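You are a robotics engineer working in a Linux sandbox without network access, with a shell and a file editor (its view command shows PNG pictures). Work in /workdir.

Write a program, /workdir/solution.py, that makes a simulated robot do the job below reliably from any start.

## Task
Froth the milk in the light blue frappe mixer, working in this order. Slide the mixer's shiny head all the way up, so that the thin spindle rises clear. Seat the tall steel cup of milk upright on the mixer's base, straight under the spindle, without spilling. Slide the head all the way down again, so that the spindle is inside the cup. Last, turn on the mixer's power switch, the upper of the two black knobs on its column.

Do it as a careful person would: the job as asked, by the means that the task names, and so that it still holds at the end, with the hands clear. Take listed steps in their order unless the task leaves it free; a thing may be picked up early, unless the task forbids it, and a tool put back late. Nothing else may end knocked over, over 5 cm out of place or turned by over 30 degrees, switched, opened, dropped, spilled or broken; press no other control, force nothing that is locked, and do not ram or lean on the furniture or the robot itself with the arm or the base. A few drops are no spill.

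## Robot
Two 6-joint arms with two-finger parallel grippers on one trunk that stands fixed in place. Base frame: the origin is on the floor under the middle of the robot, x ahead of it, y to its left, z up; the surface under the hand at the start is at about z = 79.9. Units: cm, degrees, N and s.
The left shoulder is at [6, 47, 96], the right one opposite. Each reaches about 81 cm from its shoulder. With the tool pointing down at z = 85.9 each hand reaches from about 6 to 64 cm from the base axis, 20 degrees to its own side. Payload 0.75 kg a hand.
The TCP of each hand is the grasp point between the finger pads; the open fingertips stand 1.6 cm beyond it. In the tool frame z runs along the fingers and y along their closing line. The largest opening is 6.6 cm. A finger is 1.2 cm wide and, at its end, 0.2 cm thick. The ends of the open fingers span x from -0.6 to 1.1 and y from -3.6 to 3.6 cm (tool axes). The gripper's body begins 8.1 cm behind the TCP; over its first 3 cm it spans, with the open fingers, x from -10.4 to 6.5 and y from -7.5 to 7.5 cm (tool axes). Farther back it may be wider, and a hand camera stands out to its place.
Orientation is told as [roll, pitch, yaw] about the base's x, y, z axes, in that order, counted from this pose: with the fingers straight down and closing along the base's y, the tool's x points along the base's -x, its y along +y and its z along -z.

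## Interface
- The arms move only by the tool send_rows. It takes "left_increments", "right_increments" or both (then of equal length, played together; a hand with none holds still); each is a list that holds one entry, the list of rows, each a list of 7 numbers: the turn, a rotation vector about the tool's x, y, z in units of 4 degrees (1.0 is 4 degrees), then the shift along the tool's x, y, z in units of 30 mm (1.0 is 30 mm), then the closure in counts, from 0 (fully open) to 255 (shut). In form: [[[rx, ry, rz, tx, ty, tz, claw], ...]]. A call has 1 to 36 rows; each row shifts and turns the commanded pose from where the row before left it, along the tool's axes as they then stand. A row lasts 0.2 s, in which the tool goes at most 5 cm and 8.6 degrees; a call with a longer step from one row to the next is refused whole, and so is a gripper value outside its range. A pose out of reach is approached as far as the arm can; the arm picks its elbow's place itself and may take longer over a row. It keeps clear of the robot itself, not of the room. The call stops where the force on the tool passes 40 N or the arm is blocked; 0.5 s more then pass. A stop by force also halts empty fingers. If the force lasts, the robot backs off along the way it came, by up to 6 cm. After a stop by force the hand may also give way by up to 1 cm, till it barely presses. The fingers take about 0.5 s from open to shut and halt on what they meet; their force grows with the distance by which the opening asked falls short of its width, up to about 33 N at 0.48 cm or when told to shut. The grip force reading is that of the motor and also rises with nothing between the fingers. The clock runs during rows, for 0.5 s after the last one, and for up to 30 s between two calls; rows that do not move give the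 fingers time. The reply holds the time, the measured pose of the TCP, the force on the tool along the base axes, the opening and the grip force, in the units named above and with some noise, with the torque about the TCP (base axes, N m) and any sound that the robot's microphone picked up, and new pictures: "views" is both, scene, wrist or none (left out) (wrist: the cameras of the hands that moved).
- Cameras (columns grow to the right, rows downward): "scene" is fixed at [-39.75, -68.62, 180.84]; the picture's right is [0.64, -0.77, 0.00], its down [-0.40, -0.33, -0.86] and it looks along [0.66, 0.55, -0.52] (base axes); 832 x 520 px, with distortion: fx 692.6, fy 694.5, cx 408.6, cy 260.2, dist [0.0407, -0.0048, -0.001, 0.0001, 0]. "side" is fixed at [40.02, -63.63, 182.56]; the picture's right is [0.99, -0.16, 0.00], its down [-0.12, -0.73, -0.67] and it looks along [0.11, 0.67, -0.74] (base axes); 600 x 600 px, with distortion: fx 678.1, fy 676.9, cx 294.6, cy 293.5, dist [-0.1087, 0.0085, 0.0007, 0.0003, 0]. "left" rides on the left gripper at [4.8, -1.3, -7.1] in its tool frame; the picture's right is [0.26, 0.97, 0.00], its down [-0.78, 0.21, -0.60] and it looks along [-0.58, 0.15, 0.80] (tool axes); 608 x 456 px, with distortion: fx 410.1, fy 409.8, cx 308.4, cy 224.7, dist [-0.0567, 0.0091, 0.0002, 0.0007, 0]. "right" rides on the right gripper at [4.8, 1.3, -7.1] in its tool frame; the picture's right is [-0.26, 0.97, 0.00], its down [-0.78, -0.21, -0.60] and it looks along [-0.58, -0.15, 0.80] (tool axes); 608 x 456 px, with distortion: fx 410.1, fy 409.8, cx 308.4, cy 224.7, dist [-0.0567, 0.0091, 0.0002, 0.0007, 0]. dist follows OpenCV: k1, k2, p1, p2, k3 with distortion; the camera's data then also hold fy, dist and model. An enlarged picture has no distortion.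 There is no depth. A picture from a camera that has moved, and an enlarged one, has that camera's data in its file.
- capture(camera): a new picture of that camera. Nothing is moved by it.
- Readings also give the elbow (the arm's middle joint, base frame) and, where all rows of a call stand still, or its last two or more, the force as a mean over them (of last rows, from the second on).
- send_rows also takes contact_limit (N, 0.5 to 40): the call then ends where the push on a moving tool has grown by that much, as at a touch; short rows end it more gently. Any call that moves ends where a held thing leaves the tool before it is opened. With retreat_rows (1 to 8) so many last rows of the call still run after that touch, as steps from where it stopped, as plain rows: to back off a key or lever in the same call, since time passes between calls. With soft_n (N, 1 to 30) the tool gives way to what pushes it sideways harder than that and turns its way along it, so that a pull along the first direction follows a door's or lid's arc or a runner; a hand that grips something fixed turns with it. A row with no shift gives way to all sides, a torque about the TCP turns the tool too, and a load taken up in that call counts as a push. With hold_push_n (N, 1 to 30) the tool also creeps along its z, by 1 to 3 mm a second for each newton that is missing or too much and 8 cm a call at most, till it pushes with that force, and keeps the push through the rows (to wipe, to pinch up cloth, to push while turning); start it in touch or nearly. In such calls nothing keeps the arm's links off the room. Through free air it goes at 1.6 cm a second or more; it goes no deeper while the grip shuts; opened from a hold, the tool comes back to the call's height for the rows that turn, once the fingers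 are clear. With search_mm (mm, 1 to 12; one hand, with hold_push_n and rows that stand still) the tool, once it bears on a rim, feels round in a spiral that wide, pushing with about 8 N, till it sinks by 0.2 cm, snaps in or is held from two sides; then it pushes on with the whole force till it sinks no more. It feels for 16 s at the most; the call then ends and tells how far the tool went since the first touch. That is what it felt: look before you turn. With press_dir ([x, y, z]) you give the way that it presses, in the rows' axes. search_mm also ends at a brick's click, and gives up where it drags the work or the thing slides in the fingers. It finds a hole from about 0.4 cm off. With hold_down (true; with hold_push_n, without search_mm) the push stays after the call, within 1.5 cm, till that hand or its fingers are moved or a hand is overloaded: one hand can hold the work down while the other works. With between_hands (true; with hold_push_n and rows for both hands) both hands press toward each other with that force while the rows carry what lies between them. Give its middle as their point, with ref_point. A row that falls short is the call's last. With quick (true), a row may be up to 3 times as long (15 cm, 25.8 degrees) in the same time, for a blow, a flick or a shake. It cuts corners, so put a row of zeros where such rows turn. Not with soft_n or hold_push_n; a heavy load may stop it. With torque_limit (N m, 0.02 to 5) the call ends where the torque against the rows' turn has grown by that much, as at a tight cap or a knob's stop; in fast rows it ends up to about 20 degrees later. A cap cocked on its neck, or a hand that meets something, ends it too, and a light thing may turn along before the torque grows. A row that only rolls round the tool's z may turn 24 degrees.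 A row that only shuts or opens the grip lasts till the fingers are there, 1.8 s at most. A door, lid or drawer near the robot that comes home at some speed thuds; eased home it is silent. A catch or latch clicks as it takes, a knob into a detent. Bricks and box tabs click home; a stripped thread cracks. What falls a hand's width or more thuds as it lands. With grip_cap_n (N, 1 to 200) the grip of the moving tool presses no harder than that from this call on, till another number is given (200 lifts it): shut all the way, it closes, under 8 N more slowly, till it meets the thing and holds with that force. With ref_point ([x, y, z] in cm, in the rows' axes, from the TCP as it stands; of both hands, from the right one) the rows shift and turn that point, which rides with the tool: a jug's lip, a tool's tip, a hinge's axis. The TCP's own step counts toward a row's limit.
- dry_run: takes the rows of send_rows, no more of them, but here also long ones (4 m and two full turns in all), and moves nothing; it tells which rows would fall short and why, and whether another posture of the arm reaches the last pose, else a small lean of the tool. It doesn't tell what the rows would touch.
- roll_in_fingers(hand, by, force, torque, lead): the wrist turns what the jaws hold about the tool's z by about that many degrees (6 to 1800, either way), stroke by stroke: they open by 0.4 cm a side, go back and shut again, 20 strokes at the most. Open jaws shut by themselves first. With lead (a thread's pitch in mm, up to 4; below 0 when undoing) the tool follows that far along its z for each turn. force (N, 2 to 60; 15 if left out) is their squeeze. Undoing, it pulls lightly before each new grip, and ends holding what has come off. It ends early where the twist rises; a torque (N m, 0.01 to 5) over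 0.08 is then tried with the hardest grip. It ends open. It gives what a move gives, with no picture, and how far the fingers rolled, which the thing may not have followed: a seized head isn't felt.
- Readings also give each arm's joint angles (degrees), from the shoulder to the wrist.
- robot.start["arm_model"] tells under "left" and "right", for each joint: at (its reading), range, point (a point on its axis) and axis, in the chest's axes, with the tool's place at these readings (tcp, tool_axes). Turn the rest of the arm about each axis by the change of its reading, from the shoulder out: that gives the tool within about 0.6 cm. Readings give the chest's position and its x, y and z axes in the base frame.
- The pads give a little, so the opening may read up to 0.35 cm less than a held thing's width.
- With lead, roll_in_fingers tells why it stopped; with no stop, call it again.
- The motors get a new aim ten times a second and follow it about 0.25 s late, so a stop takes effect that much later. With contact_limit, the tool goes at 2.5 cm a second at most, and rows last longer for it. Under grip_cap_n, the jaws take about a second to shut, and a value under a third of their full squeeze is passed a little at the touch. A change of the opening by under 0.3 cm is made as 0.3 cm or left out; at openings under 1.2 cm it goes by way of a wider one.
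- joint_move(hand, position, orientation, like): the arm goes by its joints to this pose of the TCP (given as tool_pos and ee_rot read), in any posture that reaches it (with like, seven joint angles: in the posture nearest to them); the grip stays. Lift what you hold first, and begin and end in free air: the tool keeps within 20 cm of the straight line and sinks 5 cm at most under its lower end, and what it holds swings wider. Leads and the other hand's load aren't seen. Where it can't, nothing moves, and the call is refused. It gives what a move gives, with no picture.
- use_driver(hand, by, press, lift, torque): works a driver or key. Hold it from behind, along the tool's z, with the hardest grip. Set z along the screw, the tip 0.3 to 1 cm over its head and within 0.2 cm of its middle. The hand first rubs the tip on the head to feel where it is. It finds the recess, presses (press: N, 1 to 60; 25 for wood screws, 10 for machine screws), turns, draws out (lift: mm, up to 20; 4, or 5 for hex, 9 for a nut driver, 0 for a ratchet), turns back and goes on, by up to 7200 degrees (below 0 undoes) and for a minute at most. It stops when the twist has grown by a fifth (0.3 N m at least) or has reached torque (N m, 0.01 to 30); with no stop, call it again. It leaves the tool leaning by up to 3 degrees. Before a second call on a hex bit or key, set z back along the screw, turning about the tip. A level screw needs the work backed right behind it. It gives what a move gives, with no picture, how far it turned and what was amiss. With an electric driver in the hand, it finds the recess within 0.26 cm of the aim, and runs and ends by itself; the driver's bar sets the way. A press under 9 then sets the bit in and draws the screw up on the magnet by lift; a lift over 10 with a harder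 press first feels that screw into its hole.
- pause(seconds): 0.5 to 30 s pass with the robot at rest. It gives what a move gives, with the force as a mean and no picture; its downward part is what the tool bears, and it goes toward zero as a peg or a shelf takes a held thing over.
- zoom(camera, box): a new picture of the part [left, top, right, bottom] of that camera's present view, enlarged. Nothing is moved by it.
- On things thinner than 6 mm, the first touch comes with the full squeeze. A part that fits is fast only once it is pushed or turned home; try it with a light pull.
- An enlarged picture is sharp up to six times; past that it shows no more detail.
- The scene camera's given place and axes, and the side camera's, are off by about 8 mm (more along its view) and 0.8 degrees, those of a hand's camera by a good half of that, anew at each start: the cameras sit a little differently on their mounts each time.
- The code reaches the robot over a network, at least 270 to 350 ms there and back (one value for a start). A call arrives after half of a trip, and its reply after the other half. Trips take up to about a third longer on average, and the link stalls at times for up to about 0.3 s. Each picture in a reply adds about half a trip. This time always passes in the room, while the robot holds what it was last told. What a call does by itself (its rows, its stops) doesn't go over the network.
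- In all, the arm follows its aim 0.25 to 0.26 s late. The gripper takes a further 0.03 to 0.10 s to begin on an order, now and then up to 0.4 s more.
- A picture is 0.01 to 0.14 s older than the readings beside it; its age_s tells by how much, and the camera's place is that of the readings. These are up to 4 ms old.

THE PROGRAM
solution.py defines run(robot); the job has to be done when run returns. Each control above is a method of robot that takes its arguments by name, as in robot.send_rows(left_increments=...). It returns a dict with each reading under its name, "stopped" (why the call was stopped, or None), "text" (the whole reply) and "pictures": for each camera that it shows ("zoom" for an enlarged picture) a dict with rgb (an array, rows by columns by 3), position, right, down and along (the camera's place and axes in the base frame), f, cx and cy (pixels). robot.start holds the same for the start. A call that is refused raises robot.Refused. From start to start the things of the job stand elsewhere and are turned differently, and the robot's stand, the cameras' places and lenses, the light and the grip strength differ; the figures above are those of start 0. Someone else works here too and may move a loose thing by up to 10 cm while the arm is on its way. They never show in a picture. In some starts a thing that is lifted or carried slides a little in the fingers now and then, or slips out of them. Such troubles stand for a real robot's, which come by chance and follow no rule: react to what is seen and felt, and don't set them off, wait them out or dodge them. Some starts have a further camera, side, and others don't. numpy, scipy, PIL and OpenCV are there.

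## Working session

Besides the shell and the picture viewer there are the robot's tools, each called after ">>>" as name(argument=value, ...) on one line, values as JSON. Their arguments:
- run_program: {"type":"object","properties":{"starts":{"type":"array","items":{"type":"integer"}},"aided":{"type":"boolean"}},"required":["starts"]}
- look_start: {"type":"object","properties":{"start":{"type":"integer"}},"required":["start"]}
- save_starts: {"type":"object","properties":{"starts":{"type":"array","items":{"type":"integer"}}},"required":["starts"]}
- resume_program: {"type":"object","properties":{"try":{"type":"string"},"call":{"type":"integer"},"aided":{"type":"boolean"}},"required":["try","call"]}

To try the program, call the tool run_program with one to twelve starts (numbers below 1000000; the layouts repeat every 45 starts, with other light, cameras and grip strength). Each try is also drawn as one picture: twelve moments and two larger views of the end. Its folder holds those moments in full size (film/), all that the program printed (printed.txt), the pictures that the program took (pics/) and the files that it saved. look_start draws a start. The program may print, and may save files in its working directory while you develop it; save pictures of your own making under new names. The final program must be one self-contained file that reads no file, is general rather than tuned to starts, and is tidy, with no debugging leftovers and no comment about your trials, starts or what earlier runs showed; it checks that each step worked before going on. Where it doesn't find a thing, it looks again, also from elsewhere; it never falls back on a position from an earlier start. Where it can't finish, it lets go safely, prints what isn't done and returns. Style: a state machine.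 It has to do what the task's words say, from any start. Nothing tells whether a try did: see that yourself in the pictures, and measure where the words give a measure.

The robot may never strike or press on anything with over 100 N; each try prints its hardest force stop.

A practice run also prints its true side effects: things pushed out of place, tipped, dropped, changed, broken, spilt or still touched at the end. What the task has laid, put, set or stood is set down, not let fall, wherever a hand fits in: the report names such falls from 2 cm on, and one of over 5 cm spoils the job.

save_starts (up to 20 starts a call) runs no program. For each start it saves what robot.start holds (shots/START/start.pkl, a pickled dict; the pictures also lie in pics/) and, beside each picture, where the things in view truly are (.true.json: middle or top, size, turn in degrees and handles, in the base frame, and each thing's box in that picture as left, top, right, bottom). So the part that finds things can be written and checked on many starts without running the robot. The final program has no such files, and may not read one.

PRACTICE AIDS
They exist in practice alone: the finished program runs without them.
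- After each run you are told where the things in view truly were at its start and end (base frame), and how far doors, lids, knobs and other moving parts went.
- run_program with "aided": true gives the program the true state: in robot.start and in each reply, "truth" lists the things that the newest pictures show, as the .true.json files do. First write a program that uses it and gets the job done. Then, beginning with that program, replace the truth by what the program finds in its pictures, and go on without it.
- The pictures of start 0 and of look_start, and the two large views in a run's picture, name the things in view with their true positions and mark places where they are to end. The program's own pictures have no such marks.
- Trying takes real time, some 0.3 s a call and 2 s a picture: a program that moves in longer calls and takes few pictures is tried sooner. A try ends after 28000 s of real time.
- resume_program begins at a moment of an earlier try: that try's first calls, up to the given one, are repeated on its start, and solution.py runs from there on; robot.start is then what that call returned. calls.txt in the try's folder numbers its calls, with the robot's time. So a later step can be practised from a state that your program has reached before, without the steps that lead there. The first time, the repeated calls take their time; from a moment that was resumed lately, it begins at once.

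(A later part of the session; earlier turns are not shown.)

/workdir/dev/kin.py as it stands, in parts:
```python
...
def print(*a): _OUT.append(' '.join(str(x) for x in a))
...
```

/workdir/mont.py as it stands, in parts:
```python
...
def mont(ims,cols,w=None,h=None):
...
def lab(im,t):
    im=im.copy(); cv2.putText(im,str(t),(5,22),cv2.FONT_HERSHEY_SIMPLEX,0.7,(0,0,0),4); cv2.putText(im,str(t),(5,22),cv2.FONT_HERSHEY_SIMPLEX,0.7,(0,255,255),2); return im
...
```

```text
truly, parts that move: mixer head slides from 0 (shut) to 120 (open) mm: 120 at the start, -0 to 120 on the way, 120 at the end; power switch of the frappe mixer turns from 0 (shut) to 90 (open) degrees: 0 at the start, 0 to 90 on the way, 90 at the end; still water key slides from 0 (shut) to 4 (open) mm: -0 at the start, -0 to -0 on the way, -0 at the end; juicer cover turns from 0 (shut) to 95 (open) degrees: 0 at the start, 0 to 0 on the way, 0 at the end; juicer start key slides from 0 (shut) to 4 (open) mm: -0 at the start, -0 to -0 on the way, -0 at the end; power switch of the orange juicer turns from 0 (shut) to 90 (open) degrees: 90 at the start, 90 to 90 on the way, 90 at the end; left squeezing drum turns from 0 (shut) to 360 (open) degrees: -0 at the start, -0 to -0 on the way, -0 at the end; right squeezing drum turns from 0 (shut) to 360 (open) degrees: -0 at the start, -0 to -0 on the way, -0 at the end
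Done: the cup is seated, the head is down and the power is on.

start 2033: the program ran to its end; ended at 342 s after 146 calls; force stops 0; side effects: none; picture: runs/053_start2033/film.png
truly, at the start (base frame, cm): mixer head middle [63.9, 1.2, 107.3], slid to 12.0 (shut 0.0, open 12.0); tall mixer cup middle [54.2, 20.2, 86.2], turned -161.0 degrees; mixer cup stand top [62.9, 1.2, 83.4], turned -91.0 degrees; power switch of the frappe mixer middle [71.6, -8.5, 105.9], turned to 0.0 degrees (shut 0.0, open 90.0); sparkling water key middle [51.4, -41.5, 114.9], slid to -0.0 (shut 0.0, open 0.4); juicer cover middle [52.8, 57.2, 117.9], turned to 0.0 degrees (shut 0.0, open 95.0); still water key middle [51.6, -31.5, 114.9], slid to -0.0 (shut 0.0, open 0.4); power switch of the orange juicer middle [51.8, 43.5, 132.4], turned to 90.0 degrees (shut 0.0, open 90.0); juicer start key middle [52.8, 54.5, 132.4], slid to -0.0 (shut 0.0, open 0.4); right squeezing drum middle [62.7, 50.3, 119.4], turned to -0.0 degrees (shut 0.0, open 360.0); soda gas valve middle [66.0, -52.9, 114.4], turned to 0.0 degrees (shut 0.0, open 180.0); power switch of the cream whipper middle [52.0, -72.0, 100.4], turned to 90.0 degrees (shut 0.0, open 90.0); left squeezing drum middle [63.0, 64.3, 119.4], turned to -0.0 degrees (shut 0.0, open 360.0); cream well lid middle [60.2, -78.7, 121.9], turned to -0.0 degrees (shut 0.0, open 88.0); cream key middle [52.3, -85.0, 108.9], slid to -0.0 (shut 0.0, open 0.4); peel drawer middle [59.5, 67.3, 88.9], slid to 0.0 (shut 0.0, open 11.0)
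truly, at the end (base frame, cm): mixer head middle [63.9, 1.2, 107.3], slid to 12.0 (shut 0.0, open 12.0); tall mixer cup middle [64.7, 1.7, 89.2], turned -162.0 degrees; mixer cup stand top [62.9, 1.2, 83.4], turned -91.0 degrees; power switch of the frappe mixer middle [71.6, -8.5, 105.9], turned to 90.0 degrees (shut 0.0, open 90.0); sparkling water key middle [51.4, -41.5, 114.9], slid to -0.0 (shut 0.0, open 0.4); juicer cover middle [52.8, 57.2, 117.9], turned to 0.0 degrees (shut 0.0, open 95.0); still water key middle [51.6, -31.5, 114.9], slid to -0.0 (shut 0.0, open 0.4); power switch of the orange juicer middle [51.8, 43.5, 132.4], turned to 90.0 degrees (shut 0.0, open 90.0); juicer start key middle [52.8, 54.5, 132.4], slid to -0.0 (shut 0.0, open 0.4); right squeezing drum middle [62.7, 50.3, 119.4], turned to -0.0 degrees (shut 0.0, open 360.0); soda gas valve middle [66.0, -52.9, 114.4], turned to 0.0 degrees (shut 0.0, open 180.0); power switch of the cream whipper middle [52.0, -72.0, 100.4], turned to 90.0 degrees (shut 0.0, open 90.0); left squeezing drum middle [63.0, 64.3, 119.4], turned to -0.0 degrees (shut 0.0, open 360.0); cream well lid middle [60.2, -78.7, 121.9], turned to -0.0 degrees (shut 0.0, open 88.0); cream key middle [52.3, -85.0, 108.9], slid to -0.0 (shut 0.0, open 0.4); peel drawer middle [59.5, 67.3, 88.9], slid to 0.0 (shut 0.0, open 11.0)
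truly, parts that move: mixer head slides from 0 (shut) to 120 (open) mm: 120 at the start, -0 to 120 on the way, 120 at the end; power switch of the frappe mixer turns from 0 (shut) to 90 (open) degrees: 0 at the start, 0 to 90 on the way, 90 at the end; sparkling water key slides from 0 (shut) to 4 (open) mm: -0 at the start, -0 to -0 on the way, -0 at the end; juicer cover turns from 0 (shut) to 95 (open) degrees: 0 at the start, 0 to 0 on the way, 0 at the end; still water key slides from 0 (shut) to 4 (open) mm: -0 at the start, -0 to -0 on the way, -0 at the end; power switch of the orange juicer turns from 0 (shut) to 90 (open) degrees: 90 at the start, 90 to 90 on the way, 90 at the end; juicer start key slides from 0 (shut) to 4 (open) mm: -0 at the start, -0 to -0 on the way, -0 at the end; right squeezing drum turns from 0 (shut) to 360 (open) degrees: -0 at the start, -0 to -0 on the way, -0 at the end
Done: the cup is seated, the head is down and the power is on.

start 2034: the program ran to its end; ended at 350 s after 159 calls; force stops 1, the hardest at 40 N; side effects: none; picture: runs/053_start2034/film.png
truly, at the start (base frame, cm): mixer head middle [68.6, -8.8, 106.2], slid to 12.0 (shut 0.0, open 12.0); tall mixer cup middle [37.0, 20.9, 85.1], turned 75.0 degrees; mixer cup stand top [67.6, -8.9, 82.3], turned -83.0 degrees; power switch of the frappe mixer middle [77.5, -17.3, 104.8], turned to 0.0 degrees (shut 0.0, open 90.0); juicer cover middle [49.7, 45.1, 116.8], turned to 0.0 degrees (shut 0.0, open 95.0); juicer start key middle [50.0, 42.4, 131.3], slid to -0.0 (shut 0.0, open 0.4); left squeezing drum middle [58.8, 53.5, 118.3], turned to -0.0 degrees (shut 0.0, open 360.0); power switch of the orange juicer middle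 [50.6, 31.4, 131.3], turned to 90.0 degrees (shut 0.0, open 90.0); right squeezing drum middle [60.4, 39.6, 118.3], turned to -0.0 degrees (shut 0.0, open 360.0); still water key middle [61.0, -42.9, 113.8], slid to -0.0 (shut 0.0, open 0.4); sparkling water key middle [62.1, -52.8, 113.8], slid to -0.0 (shut 0.0, open 0.4); peel drawer middle [54.9, 56.1, 87.8], slid to 0.0 (shut 0.0, open 11.0); white-lidded ginseng canister middle [27.8, 73.0, 87.5], turned -83.0 degrees
truly, at the end (base frame, cm): mixer head middle [68.6, -8.8, 106.2], slid to 12.0 (shut 0.0, open 12.0); tall mixer cup middle [66.8, -10.5, 88.1], turned 70.0 degrees; mixer cup stand top [67.6, -8.9, 82.3], turned -83.0 degrees; power switch of the frappe mixer middle [77.5, -17.3, 104.8], turned to 90.0 degrees (shut 0.0, open 90.0); juicer cover middle [49.7, 45.1, 116.8], turned to 0.0 degrees (shut 0.0, open 95.0); juicer start key middle [50.0, 42.4, 131.3], slid to -0.0 (shut 0.0, open 0.4); left squeezing drum middle [58.8, 53.5, 118.3], turned to -0.0 degrees (shut 0.0, open 360.0); power switch of the orange juicer middle [50.6, 31.4, 131.3], turned to 90.0 degrees (shut 0.0, open 90.0); still water key middle [61.0, -42.9, 113.8], slid to -0.0 (shut 0.0, open 0.4); right squeezing drum middle [60.4, 39.6, 118.3], turned to -0.0 degrees (shut 0.0, open 360.0); sparkling water key middle [62.1, -52.8, 113.8], slid to -0.0 (shut 0.0, open 0.4); peel drawer middle [54.9, 56.1, 87.8], slid to 0.0 (shut 0.0, open 11.0); white-lidded ginseng canister middle [27.8, 73.0, 87.5], turned -83.0 degrees
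truly, parts that move: mixer head slides from 0 (shut) to 120 (open) mm: 120 at the start, -0 to 120 on the way, 120 at the end; power switch of the frappe mixer turns from 0 (shut) to 90 (open) degrees: 0 at the start, 0 to 90 on the way, 90 at the end; juicer cover turns from 0 (shut) to 95 (open) degrees: 0 at the start, 0 to 0 on the way, 0 at the end; juicer start key slides from 0 (shut) to 4 (open) mm: -0 at the start, -0 to -0 on the way, -0 at the end; left squeezing drum turns from 0 (shut) to 360 (open) degrees: -0 at the start, -0 to -0 on the way, -0 at the end; power switch of the orange juicer turns from 0 (shut) to 90 (open) degrees: 90 at the start, 90 to 90 on the way, 90 at the end; right squeezing drum turns from 0 (shut) to 360 (open) degrees: -0 at the start, -0 to -0 on the way, -0 at the end; still water key slides from 0 (shut) to 4 (open) mm: -0 at the start, -0 to -0 on the way, -0 at the end
Done: the cup is seated, the head is down and the power is on.

start 2035: the program ran to its end; ended at 340 s after 150 calls; force stops 1, the hardest at 40 N; side effects: none; picture: runs/053_start2035/film.png
truly, at the start (base frame, cm): mixer head middle [70.7, -16.4, 106.5], slid to 12.0 (shut 0.0, open 12.0); tall mixer cup middle [65.6, 10.7, 85.3], turned 167.0 degrees; mixer cup stand top [69.7, -16.4, 82.6], turned -84.0 degrees; power switch of the frappe mixer middle [79.5, -25.0, 105.1], turned to 0.0 degrees (shut 0.0, open 90.0); juicer cover middle [52.9, 37.9, 117.0], turned to 0.0 degrees (shut 0.0, open 95.0); juicer start key middle [53.1, 35.2, 131.6], slid to -0.0 (shut 0.0, open 0.4); left squeezing drum middle [62.1, 46.1, 118.6], turned to -0.0 degrees (shut 0.0, open 360.0); still water key middle [62.5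, -50.3, 114.1], slid to -0.0 (shut 0.0, open 0.4); white-lidded ginseng canister middle [31.5, 66.2, 87.8], turned -84.0 degrees; power switch of the orange juicer middle [53.5, 24.2, 131.6], turned to 90.0 degrees (shut 0.0, open 90.0); sparkling water key middle [63.5, -60.3, 114.1], slid to -0.0 (shut 0.0, open 0.4); right squeezing drum middle [63.5, 32.2, 118.6], turned to -0.0 degrees (shut 0.0, open 360.0); peel drawer middle [58.2, 48.7, 88.0], slid to 0.0 (shut 0.0, open 11.0); mixer rinse key middle [49.8, 79.6, 102.8], slid to -0.0 (shut 0.0, open 0.4)
truly, at the end (base frame, cm): mixer head middle [70.7, -16.4, 106.5], slid to 12.0 (shut 0.0, open 12.0); tall mixer cup middle [71.0, -17.2, 88.3], turned 144.0 degrees; mixer cup stand top [69.7, -16.4, 82.6], turned -84.0 degrees; power switch of the frappe mixer middle [79.5, -25.0, 105.1], turned to 90.0 degrees (shut 0.0, open 90.0); juicer cover middle [52.9, 37.9, 117.0], turned to 0.0 degrees (shut 0.0, open 95.0); juicer start key middle [53.1, 35.2, 131.6], slid to -0.0 (shut 0.0, open 0.4); left squeezing drum middle [62.1, 46.1, 118.6], turned to -0.0 degrees (shut 0.0, open 360.0); still water key middle [62.5, -50.3, 114.1], slid to -0.0 (shut 0.0, open 0.4); white-lidded ginseng canister middle [31.5, 66.2, 87.8], turned -84.0 degrees; power switch of the orange juicer middle [53.5, 24.2, 131.6], turned to 90.0 degrees (shut 0.0, open 90.0); right squeezing drum middle [63.5, 32.2, 118.6], turned to -0.0 degrees (shut 0.0, open 360.0); sparkling water key middle [63.5, -60.3, 114.1], slid to -0.0 (shut 0.0, open 0.4); peel drawer middle [58.2, 48.7, 88.0], slid to 0.0 (shut 0.0, open 11.0); mixer rinse key middle [49.8, 79.6, 102.8], slid to -0.0 (shut 0.0, open 0.4)
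truly, parts that move: mixer head slides from 0 (shut) to 120 (open) mm: 120 at the start, -0 to 120 on the way, 120 at the end; power switch of the frappe mixer turns from 0 (shut) to 90 (open) degrees: 0 at the start, 0 to 90 on the way, 90 at the end; juicer cover turns from 0 (shut) to 95 (open) degrees: 0 at the start, 0 to 0 on the way, 0 at the end; juicer start key slides from 0 (shut) to 4 (open) mm: -0 at the start, -0 to -0 on the way, -0 at the end; left squeezing drum turns from 0 (shut) to 360 (open) degrees: -0 at the start, -0 to -0 on the way, -0 at the end; still water key slides from 0 (shut) to 4 (open) mm: -0 at the start, -0 to -0 on the way, -0 at the end; power switch of the orange juicer turns from 0 (shut) to 90 (open) degrees: 90 at the start, 90 to 90 on the way, 90 at the end; sparkling water key slides from 0 (shut) to 4 (open) mm: -0 at the start, -0 to -0 on the way, -0 at the end
Done: the cup is seated, the head is down and the power is on.

start 2036: the program ran to its end; ended at 312 s after 145 calls; force stops 0; side effects: none; picture: runs/053_start2036/film.png
truly, at the start (base frame, cm): mixer head middle [63.4, -9.6, 106.3], slid to 12.0 (shut 0.0, open 12.0); tall mixer cup middle [47.1, 11.5, 85.1], turned 1.0 degrees; mixer cup stand top [62.4, -9.5, 82.4], turned -94.0 degrees; power switch of the frappe mixer middle [70.6, -19.6, 104.9], turned to 0.0 degrees (shut 0.0, open 90.0); sparkling water key middle [48.8, -51.6, 113.9], slid to -0.0 (shut 0.0, open 0.4); still water key middle [49.6, -41.7, 113.9], slid to -0.0 (shut 0.0, open 0.4); juicer cover middle [55.0, 46.9, 116.8], turned to 0.0 degrees (shut 0.0, open 95.0); power switch of the orange juicer middle [53.3, 33.3, 131.4], turned to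 90.0 degrees (shut 0.0, open 90.0); right squeezing drum middle [64.5, 39.5, 118.4], turned to -0.0 degrees (shut 0.0, open 360.0); white-lidded ginseng canister middle [38.7, 78.4, 87.6], turned -94.0 degrees; power switch of the cream whipper middle [48.0, -82.2, 99.4], turned to 90.0 degrees (shut 0.0, open 90.0); peel drawer middle [62.1, 56.7, 87.8], slid to 0.0 (shut 0.0, open 11.0)
truly, at the end (base frame, cm): mixer head middle [63.4, -9.6, 106.3], slid to 12.0 (shut 0.0, open 12.0); tall mixer cup middle [61.3, -8.5, 88.1], turned -42.0 degrees; mixer cup stand top [62.4, -9.5, 82.4], turned -94.0 degrees; power switch of the frappe mixer middle [70.6, -19.6, 104.9], turned to 89.9 degrees (shut 0.0, open 90.0); sparkling water key middle [48.8, -51.6, 113.9], slid to -0.0 (shut 0.0, open 0.4); still water key middle [49.6, -41.7, 113.9], slid to -0.0 (shut 0.0, open 0.4); juicer cover middle [55.0, 46.9, 116.8], turned to 0.0 degrees (shut 0.0, open 95.0); power switch of the orange juicer middle [53.3, 33.3, 131.4], turned to 90.0 degrees (shut 0.0, open 90.0); right squeezing drum middle [64.5, 39.5, 118.4], turned to -0.0 degrees (shut 0.0, open 360.0); power switch of the cream whipper middle [48.0, -82.2, 99.4], turned to 90.0 degrees (shut 0.0, open 90.0); white-lidded ginseng canister middle [38.7, 78.4, 87.6], turned -94.0 degrees; peel drawer middle [62.1, 56.7, 87.8], slid to 0.0 (shut 0.0, open 11.0)
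truly, parts that move: mixer head slides from 0 (shut) to 120 (open) mm: 120 at the start, -0 to 120 on the way, 120 at the end; power switch of the frappe mixer turns from 0 (shut) to 90 (open) degrees: 0 at the start, 0 to 90 on the way, 89.9 at the end; sparkling water key slides from 0 (shut) to 4 (open) mm: -0 at the start, -0 to -0 on the way, -0 at the end; still water key slides from 0 (shut) to 4 (open) mm: -0 at the start, -0 to -0 on the way, -0 at the end; juicer cover turns from 0 (shut) to 95 (open) degrees: 0 at the start, 0 to 0 on the way, 0 at the end; power switch of the orange juicer turns from 0 (shut) to 90 (open) degrees: 90 at the start, 90 to 90 on the way, 90 at the end; right squeezing drum turns from 0 (shut) to 360 (open) degrees: -0 at the start, -0 to -0 on the way, -0 at the end; power switch of the cream whipper turns from 0 (shut) to 90 (open) degrees: 90 at the start, 90 to 90 on the way, 90 at the end
Done: the cup is seated, the head is down and the power is on.

start 2037: the program ran to its end; ended at 427 s after 184 calls; force stops 5, the hardest at 40 N; side effects: none; picture: runs/053_start2037/film.png
truly, at the start (base frame, cm): mixer head middle [67.7, -10.2, 106.1], slid to 12.0 (shut 0.0, open 12.0); tall mixer cup middle [67.9, 15.4, 85.0], turned 1.0 degrees; mixer cup stand top [66.7, -10.3, 82.3], turned -86.0 degrees; power switch of the frappe mixer middle [76.2, -19.2, 104.7], turned to 0.0 degrees (shut 0.0, open 90.0); juicer cover middle [51.7, 44.6, 116.7], turned to 0.0 degrees (shut 0.0, open 95.0); juicer start key middle [51.9, 41.9, 131.2], slid to -0.0 (shut 0.0, open 0.4); still water key middle [58.4, -43.9, 113.8], slid to -0.0 (shut 0.0, open 0.4); sparkling water key middle [59.0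, -53.9, 113.8], slid to -0.0 (shut 0.0, open 0.4); power switch of the orange juicer middle [51.8, 30.8, 131.2], turned to 90.0 degrees (shut 0.0, open 90.0); left squeezing drum middle [61.2, 52.5, 118.2], turned to -0.0 degrees (shut 0.0, open 360.0); right squeezing drum middle [62.1, 38.5, 118.2], turned to -0.0 degrees (shut 0.0, open 360.0); white-lidded ginseng canister middle [31.3, 73.6, 87.4], turned -86.0 degrees; peel drawer middle [57.4, 55.2, 87.7], slid to 0.0 (shut 0.0, open 11.0)
truly, at the end (base frame, cm): mixer head middle [67.7, -10.2, 106.1], slid to 12.0 (shut 0.0, open 12.0); tall mixer cup middle [66.4, -8.7, 88.0], turned -78.0 degrees; mixer cup stand top [66.7, -10.3, 82.3], turned -86.0 degrees; power switch of the frappe mixer middle [76.2, -19.2, 104.7], turned to 90.0 degrees (shut 0.0, open 90.0); juicer cover middle [51.7, 44.6, 116.7], turned to 0.0 degrees (shut 0.0, open 95.0); juicer start key middle [51.9, 41.9, 131.2], slid to -0.0 (shut 0.0, open 0.4); still water key middle [58.4, -43.9, 113.8], slid to -0.0 (shut 0.0, open 0.4); sparkling water key middle [59.0, -53.9, 113.8], slid to -0.0 (shut 0.0, open 0.4); power switch of the orange juicer middle [51.8, 30.8, 131.2], turned to 90.0 degrees (shut 0.0, open 90.0); left squeezing drum middle [61.2, 52.5, 118.2], turned to -0.0 degrees (shut 0.0, open 360.0); right squeezing drum middle [62.1, 38.5, 118.2], turned to -0.0 degrees (shut 0.0, open 360.0); white-lidded ginseng canister middle [31.3, 73.6, 87.4], turned -86.0 degrees; peel drawer middle [57.4, 55.2, 87.7], slid to 0.0 (shut 0.0, open 11.0)
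truly, parts that move: mixer head slides from 0 (shut) to 120 (open) mm: 120 at the start, -0 to 120 on the way, 120 at the end; power switch of the frappe mixer turns from 0 (shut) to 90 (open) degrees: 0 at the start, 0 to 90 on the way, 90 at the end; juicer cover turns from 0 (shut) to 95 (open) degrees: 0 at the start, 0 to 0 on the way, 0 at the end; juicer start key slides from 0 (shut) to 4 (open) mm: -0 at the start, -0 to -0 on the way, -0 at the end; still water key slides from 0 (shut) to 4 (open) mm: -0 at the start, -0 to -0 on the way, -0 at the end; sparkling water key slides from 0 (shut) to 4 (open) mm: -0 at the start, -0 to -0 on the way, -0 at the end; power switch of the orange juicer turns from 0 (shut) to 90 (open) degrees: 90 at the start, 90 to 90 on the way, 90 at the end; left squeezing drum turns from 0 (shut) to 360 (open) degrees: -0 at the start, -0 to -0 on the way, -0 at the end
Done: the cup is seated, the head is down and the power is on.
```

```bash
cd /workdir && cp solution.py dev/final_v4.py && rm -rf dev/src_v4 && cp -r src dev/src_v4 && python3 - <<'E'
import numpy as np
d={2026:([62.4,2.4,88.6],105,[61.9,4.1,82.9]),2027:([70.5,-23.4,88.5],174,[68.9,-23.1,82.7]),2028:([61.5,-2.7,89.4],-114,[60.8,-4.4,83.6]),
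2029:([66.0,-4.5,88.9],-177,[64.7,-4.9,83.2]),2030:([63.4,-3.5,88.8],156,[62.1,-2.9,83.1]),2031:([62.1,1.5,88.2],-116,[61.2,.1,82.5]),
2032:([65.9,-14.2,88.1],141,[64.8,-13.2,82.4]),2033:([64.7,1.7,89.2],-162,[62.9,1.2,83.4]),2034:([66.8,-10.5,88.1],70,[67.6,-8.9,82.3]),
2035:([71.0,-17.2,88.3],144,[69.7,-16.4,82.6]),2036:([61.3,-8.5,88.1],-42,[62.4,-9.5,82.4]),2037:([66.4,-8.7,88.0],-78,[66.7,-10.3,82.3])}
for k,(m,t,s) in d.items():
    a=np.array(m[:2])+1.65*np.array([np.cos(np.radians(t)),np.sin(np.radians(t))])-s[:2]
    print(k,a.round(2),round(np.hypot(*a),2),'z',round(m[2]-s[2],1))
E
ls runs/053_start2026 runs/053_start2026/film; cat mont.py | head -30
```

```text
2026 [ 0.07 -0.11] 0.13 z 5.7
2027 [-0.04 -0.13] 0.13 z 5.8
2028 [0.03 0.19] 0.19 z 5.8
2029 [-0.35  0.31] 0.47 z 5.7
2030 [-0.21  0.07] 0.22 z 5.7
2031 [ 0.18 -0.08] 0.2 z 5.7
2032 [-0.18  0.04] 0.19 z 5.7
2033 [ 0.23 -0.01] 0.23 z 5.8
2034 [-0.24 -0.05] 0.24 z 5.8
2035 [-0.03  0.17] 0.17 z 5.7
2036 [ 0.13 -0.1 ] 0.16 z 5.7
2037 [ 0.04 -0.01] 0.05 z 5.7
runs/053_start2026:
calls.txt
film
film.png
pics
printed.txt
solution.py

runs/053_start2026/film:
00_0s.png
01_24s.png
02_42s.png
03_69s.png
04_89s.png
05_114s.png
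06_137s.png
07_177s.png
08_207s.png
09_263s.png
10_312s.png
11_379s.png
import cv2,sys,numpy as np
def mont(ims,cols,w=None,h=None):
    if w is None: h,w=ims[0].shape[:2]
    out=[]
    for im in ims:
        s=min(w/im.shape[1],h/im.shape[0])
        r=cv2.resize(im,(int(im.shape[1]*s),int(im.shape[0]*s)),interpolation=cv2.INTER_AREA if s<1 else cv2.INTER_CUBIC)
        c=np.zeros((h,w,3),np.uint8); c[:r.shape[0],:r.shape[1]]=r if r.ndim==3 else r[...,None]
        out.append(c)
    while len(out)%cols: out.append(np.zeros((h,w,3),np.uint8))
    return np.vstack([np.hstack(out[i:i+cols]) for i in range(0,len(out),cols)])
def lab(im,t):
    im=im.copy(); cv2.putText(im,str(t),(5,22),cv2.FONT_HERSHEY_SIMPLEX,0.7,(0,0,0),4); cv2.putText(im,str(t),(5,22),cv2.FONT_HERSHEY_SIMPLEX,0.7,(0,255,255),2); return im
if __name__=='__main__':
    out=sys.argv[1]; cols=int(sys.argv[2]); w=int(sys.argv[3]); h=int(sys.argv[4])
    cv2.imwrite(out,mont([lab(cv2.imread(f),f[-28:]) for f in sys.argv[5:]],cols,w,h))
```

View /workdir/runs/053_start2037/film.png

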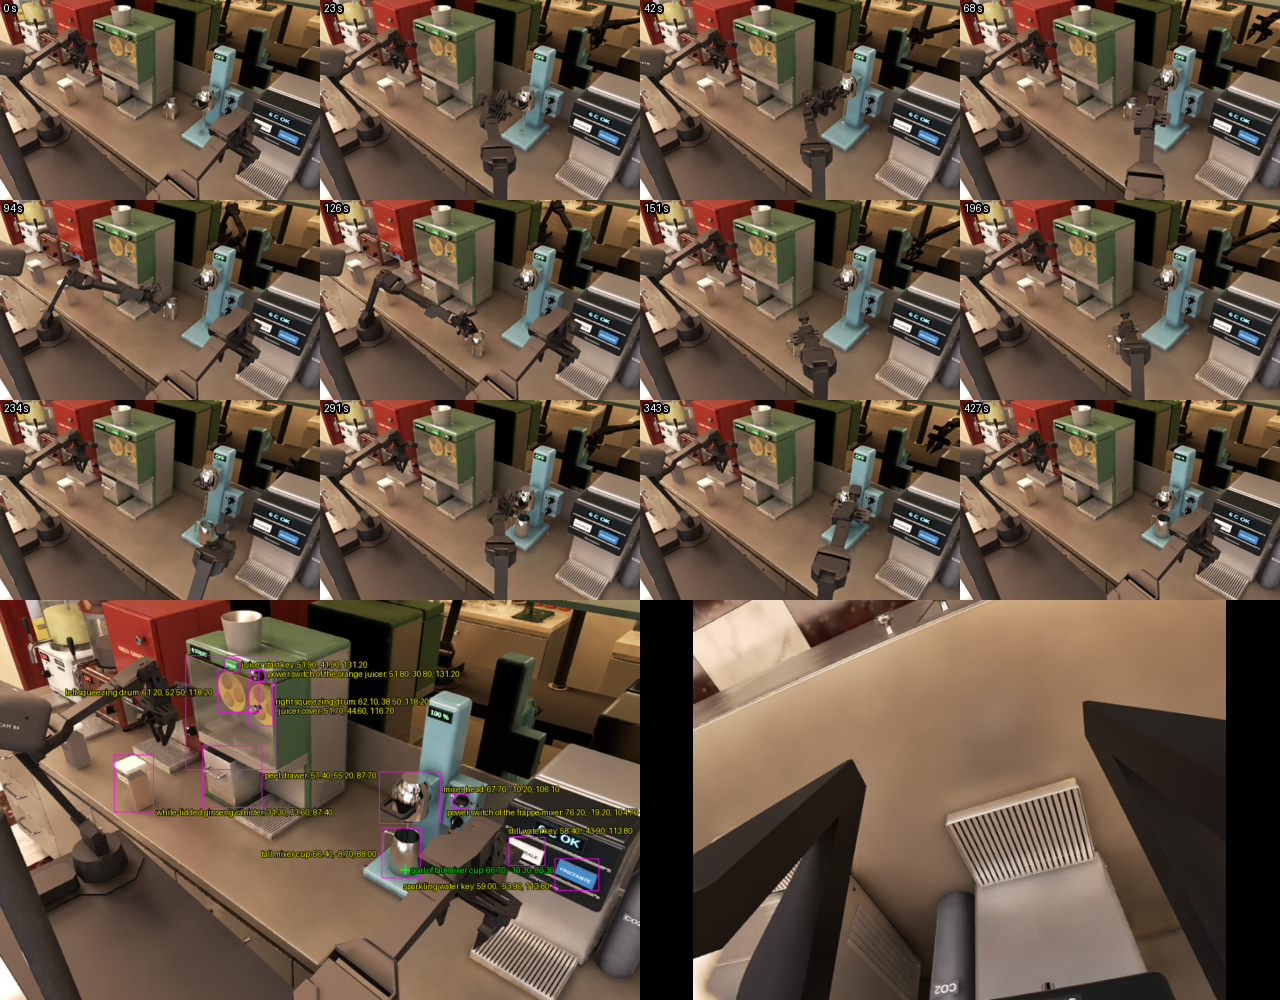

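```bash
cd /workdir && cat > ends.py <<'E'
import cv2,glob,sys,numpy as np
from mont import *
ims=[]
for d in sorted(glob.glob(f'runs/{sys.argv[1]}_start*')):
    im=cv2.imread(sorted(glob.glob(d+'/film/*.png'))[-1])
    h=cv2.cvtColor(im,cv2.COLOR_BGR2HSV)
    m=((h[...,0]>82)&(h[...,0]<104)&(h[...,1]>45)&(h[...,2]>90)).astype(np.uint8)
    m=cv2.morphologyEx(m,cv2.MORPH_CLOSE,np.ones((21,21),np.uint8))
    n,l,s,c=cv2.connectedComponentsWithStats(m)
    k=1+s[1:,4].argmax(); x,y,w,hh=s[k,:4]; cx,cy=x+w//2,y+hh//2; r=int(hh*0.62)
    ims.append((im[max(cy-r,0):cy+r,max(cx-int(r*.75),0):cx+int(r*.75)],d[-4:]))
cv2.imwrite('v/ends.png',mont([lab(cv2.resize(i,(330,440),interpolation=cv2.INTER_CUBIC),t) for i,t in ims],4,330,440))
E
python3 ends.py 053; grep -n -i -E "stop" runs/053_start2037/calls.txt | head -20; head -5 runs/053_start2037/calls.txt
```

```text
1 0.2 s capture
2 0.8 s capture
3 1.5 s capture
4 2.3 s capture
5 5.7 s send_rows
```

View /workdir/v/ends.png

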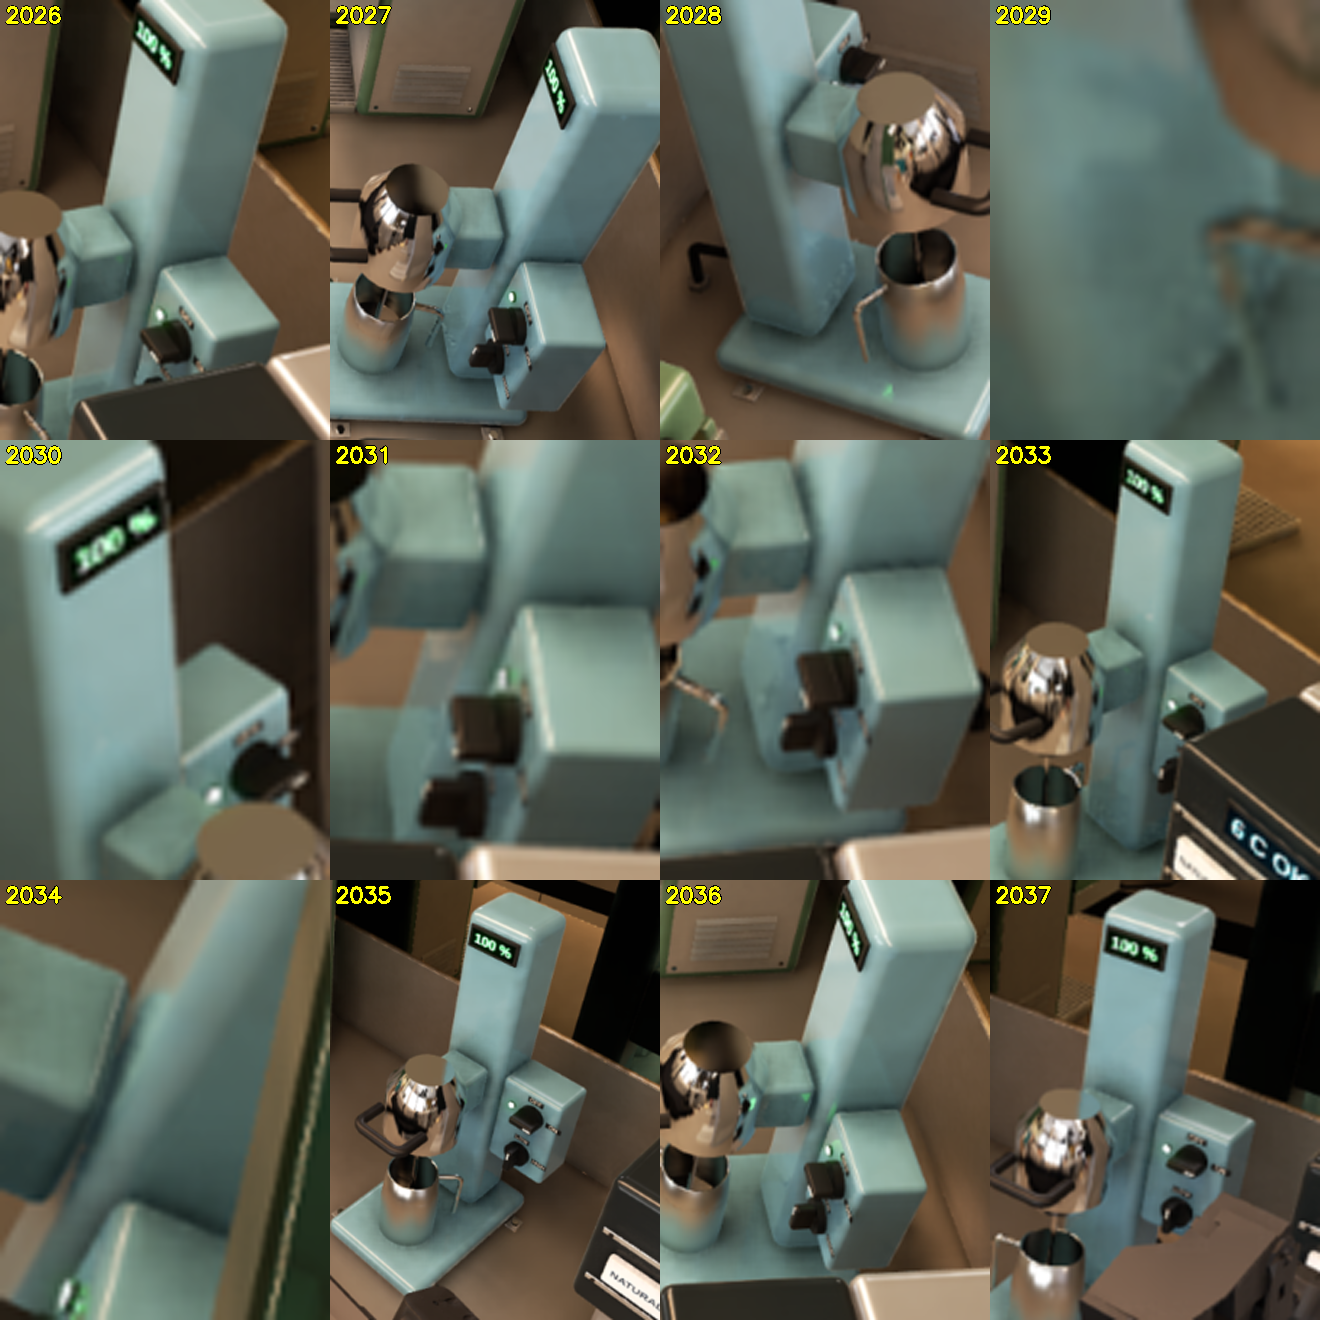

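```bash
cd /workdir && cat > ends.py <<'E'
import cv2,glob,sys,numpy as np
from mont import *
ims=[]
for d in sorted(glob.glob(f'runs/{sys.argv[1]}_start*')):
    im=cv2.imread(sorted(glob.glob(d+'/film/*.png'))[-1])
    h=cv2.cvtColor(im,cv2.COLOR_BGR2HSV)
    m=((h[...,0]>68)&(h[...,0]<102)&(h[...,1]>20)&(h[...,1]<120)&(h[...,2]>50)).astype(np.uint8)
    m=cv2.morphologyEx(m,cv2.MORPH_OPEN,np.ones((3,3),np.uint8))
    m=cv2.morphologyEx(m,cv2.MORPH_CLOSE,np.ones((15,15),np.uint8))
    n,l,s,c=cv2.connectedComponentsWithStats(m)
    k=1+s[1:,4].argmax(); x,y,w,hh=s[k,:4]; cx,cy=x+w//2,y+hh//2; r=int(max(hh*0.58,w*0.78))
    p=cv2.copyMakeBorder(im,r,r,r,r,cv2.BORDER_CONSTANT)
    ims.append((p[cy:cy+2*r,cx+r-int(r*.75):cx+r+int(r*.75)],d[-4:]))
cv2.imwrite('v/ends.png',mont([lab(cv2.resize(i,(330,440),interpolation=cv2.INTER_CUBIC),t) for i,t in ims],4,330,440))
E
python3 ends.py 053
```

```text
(no output)
```

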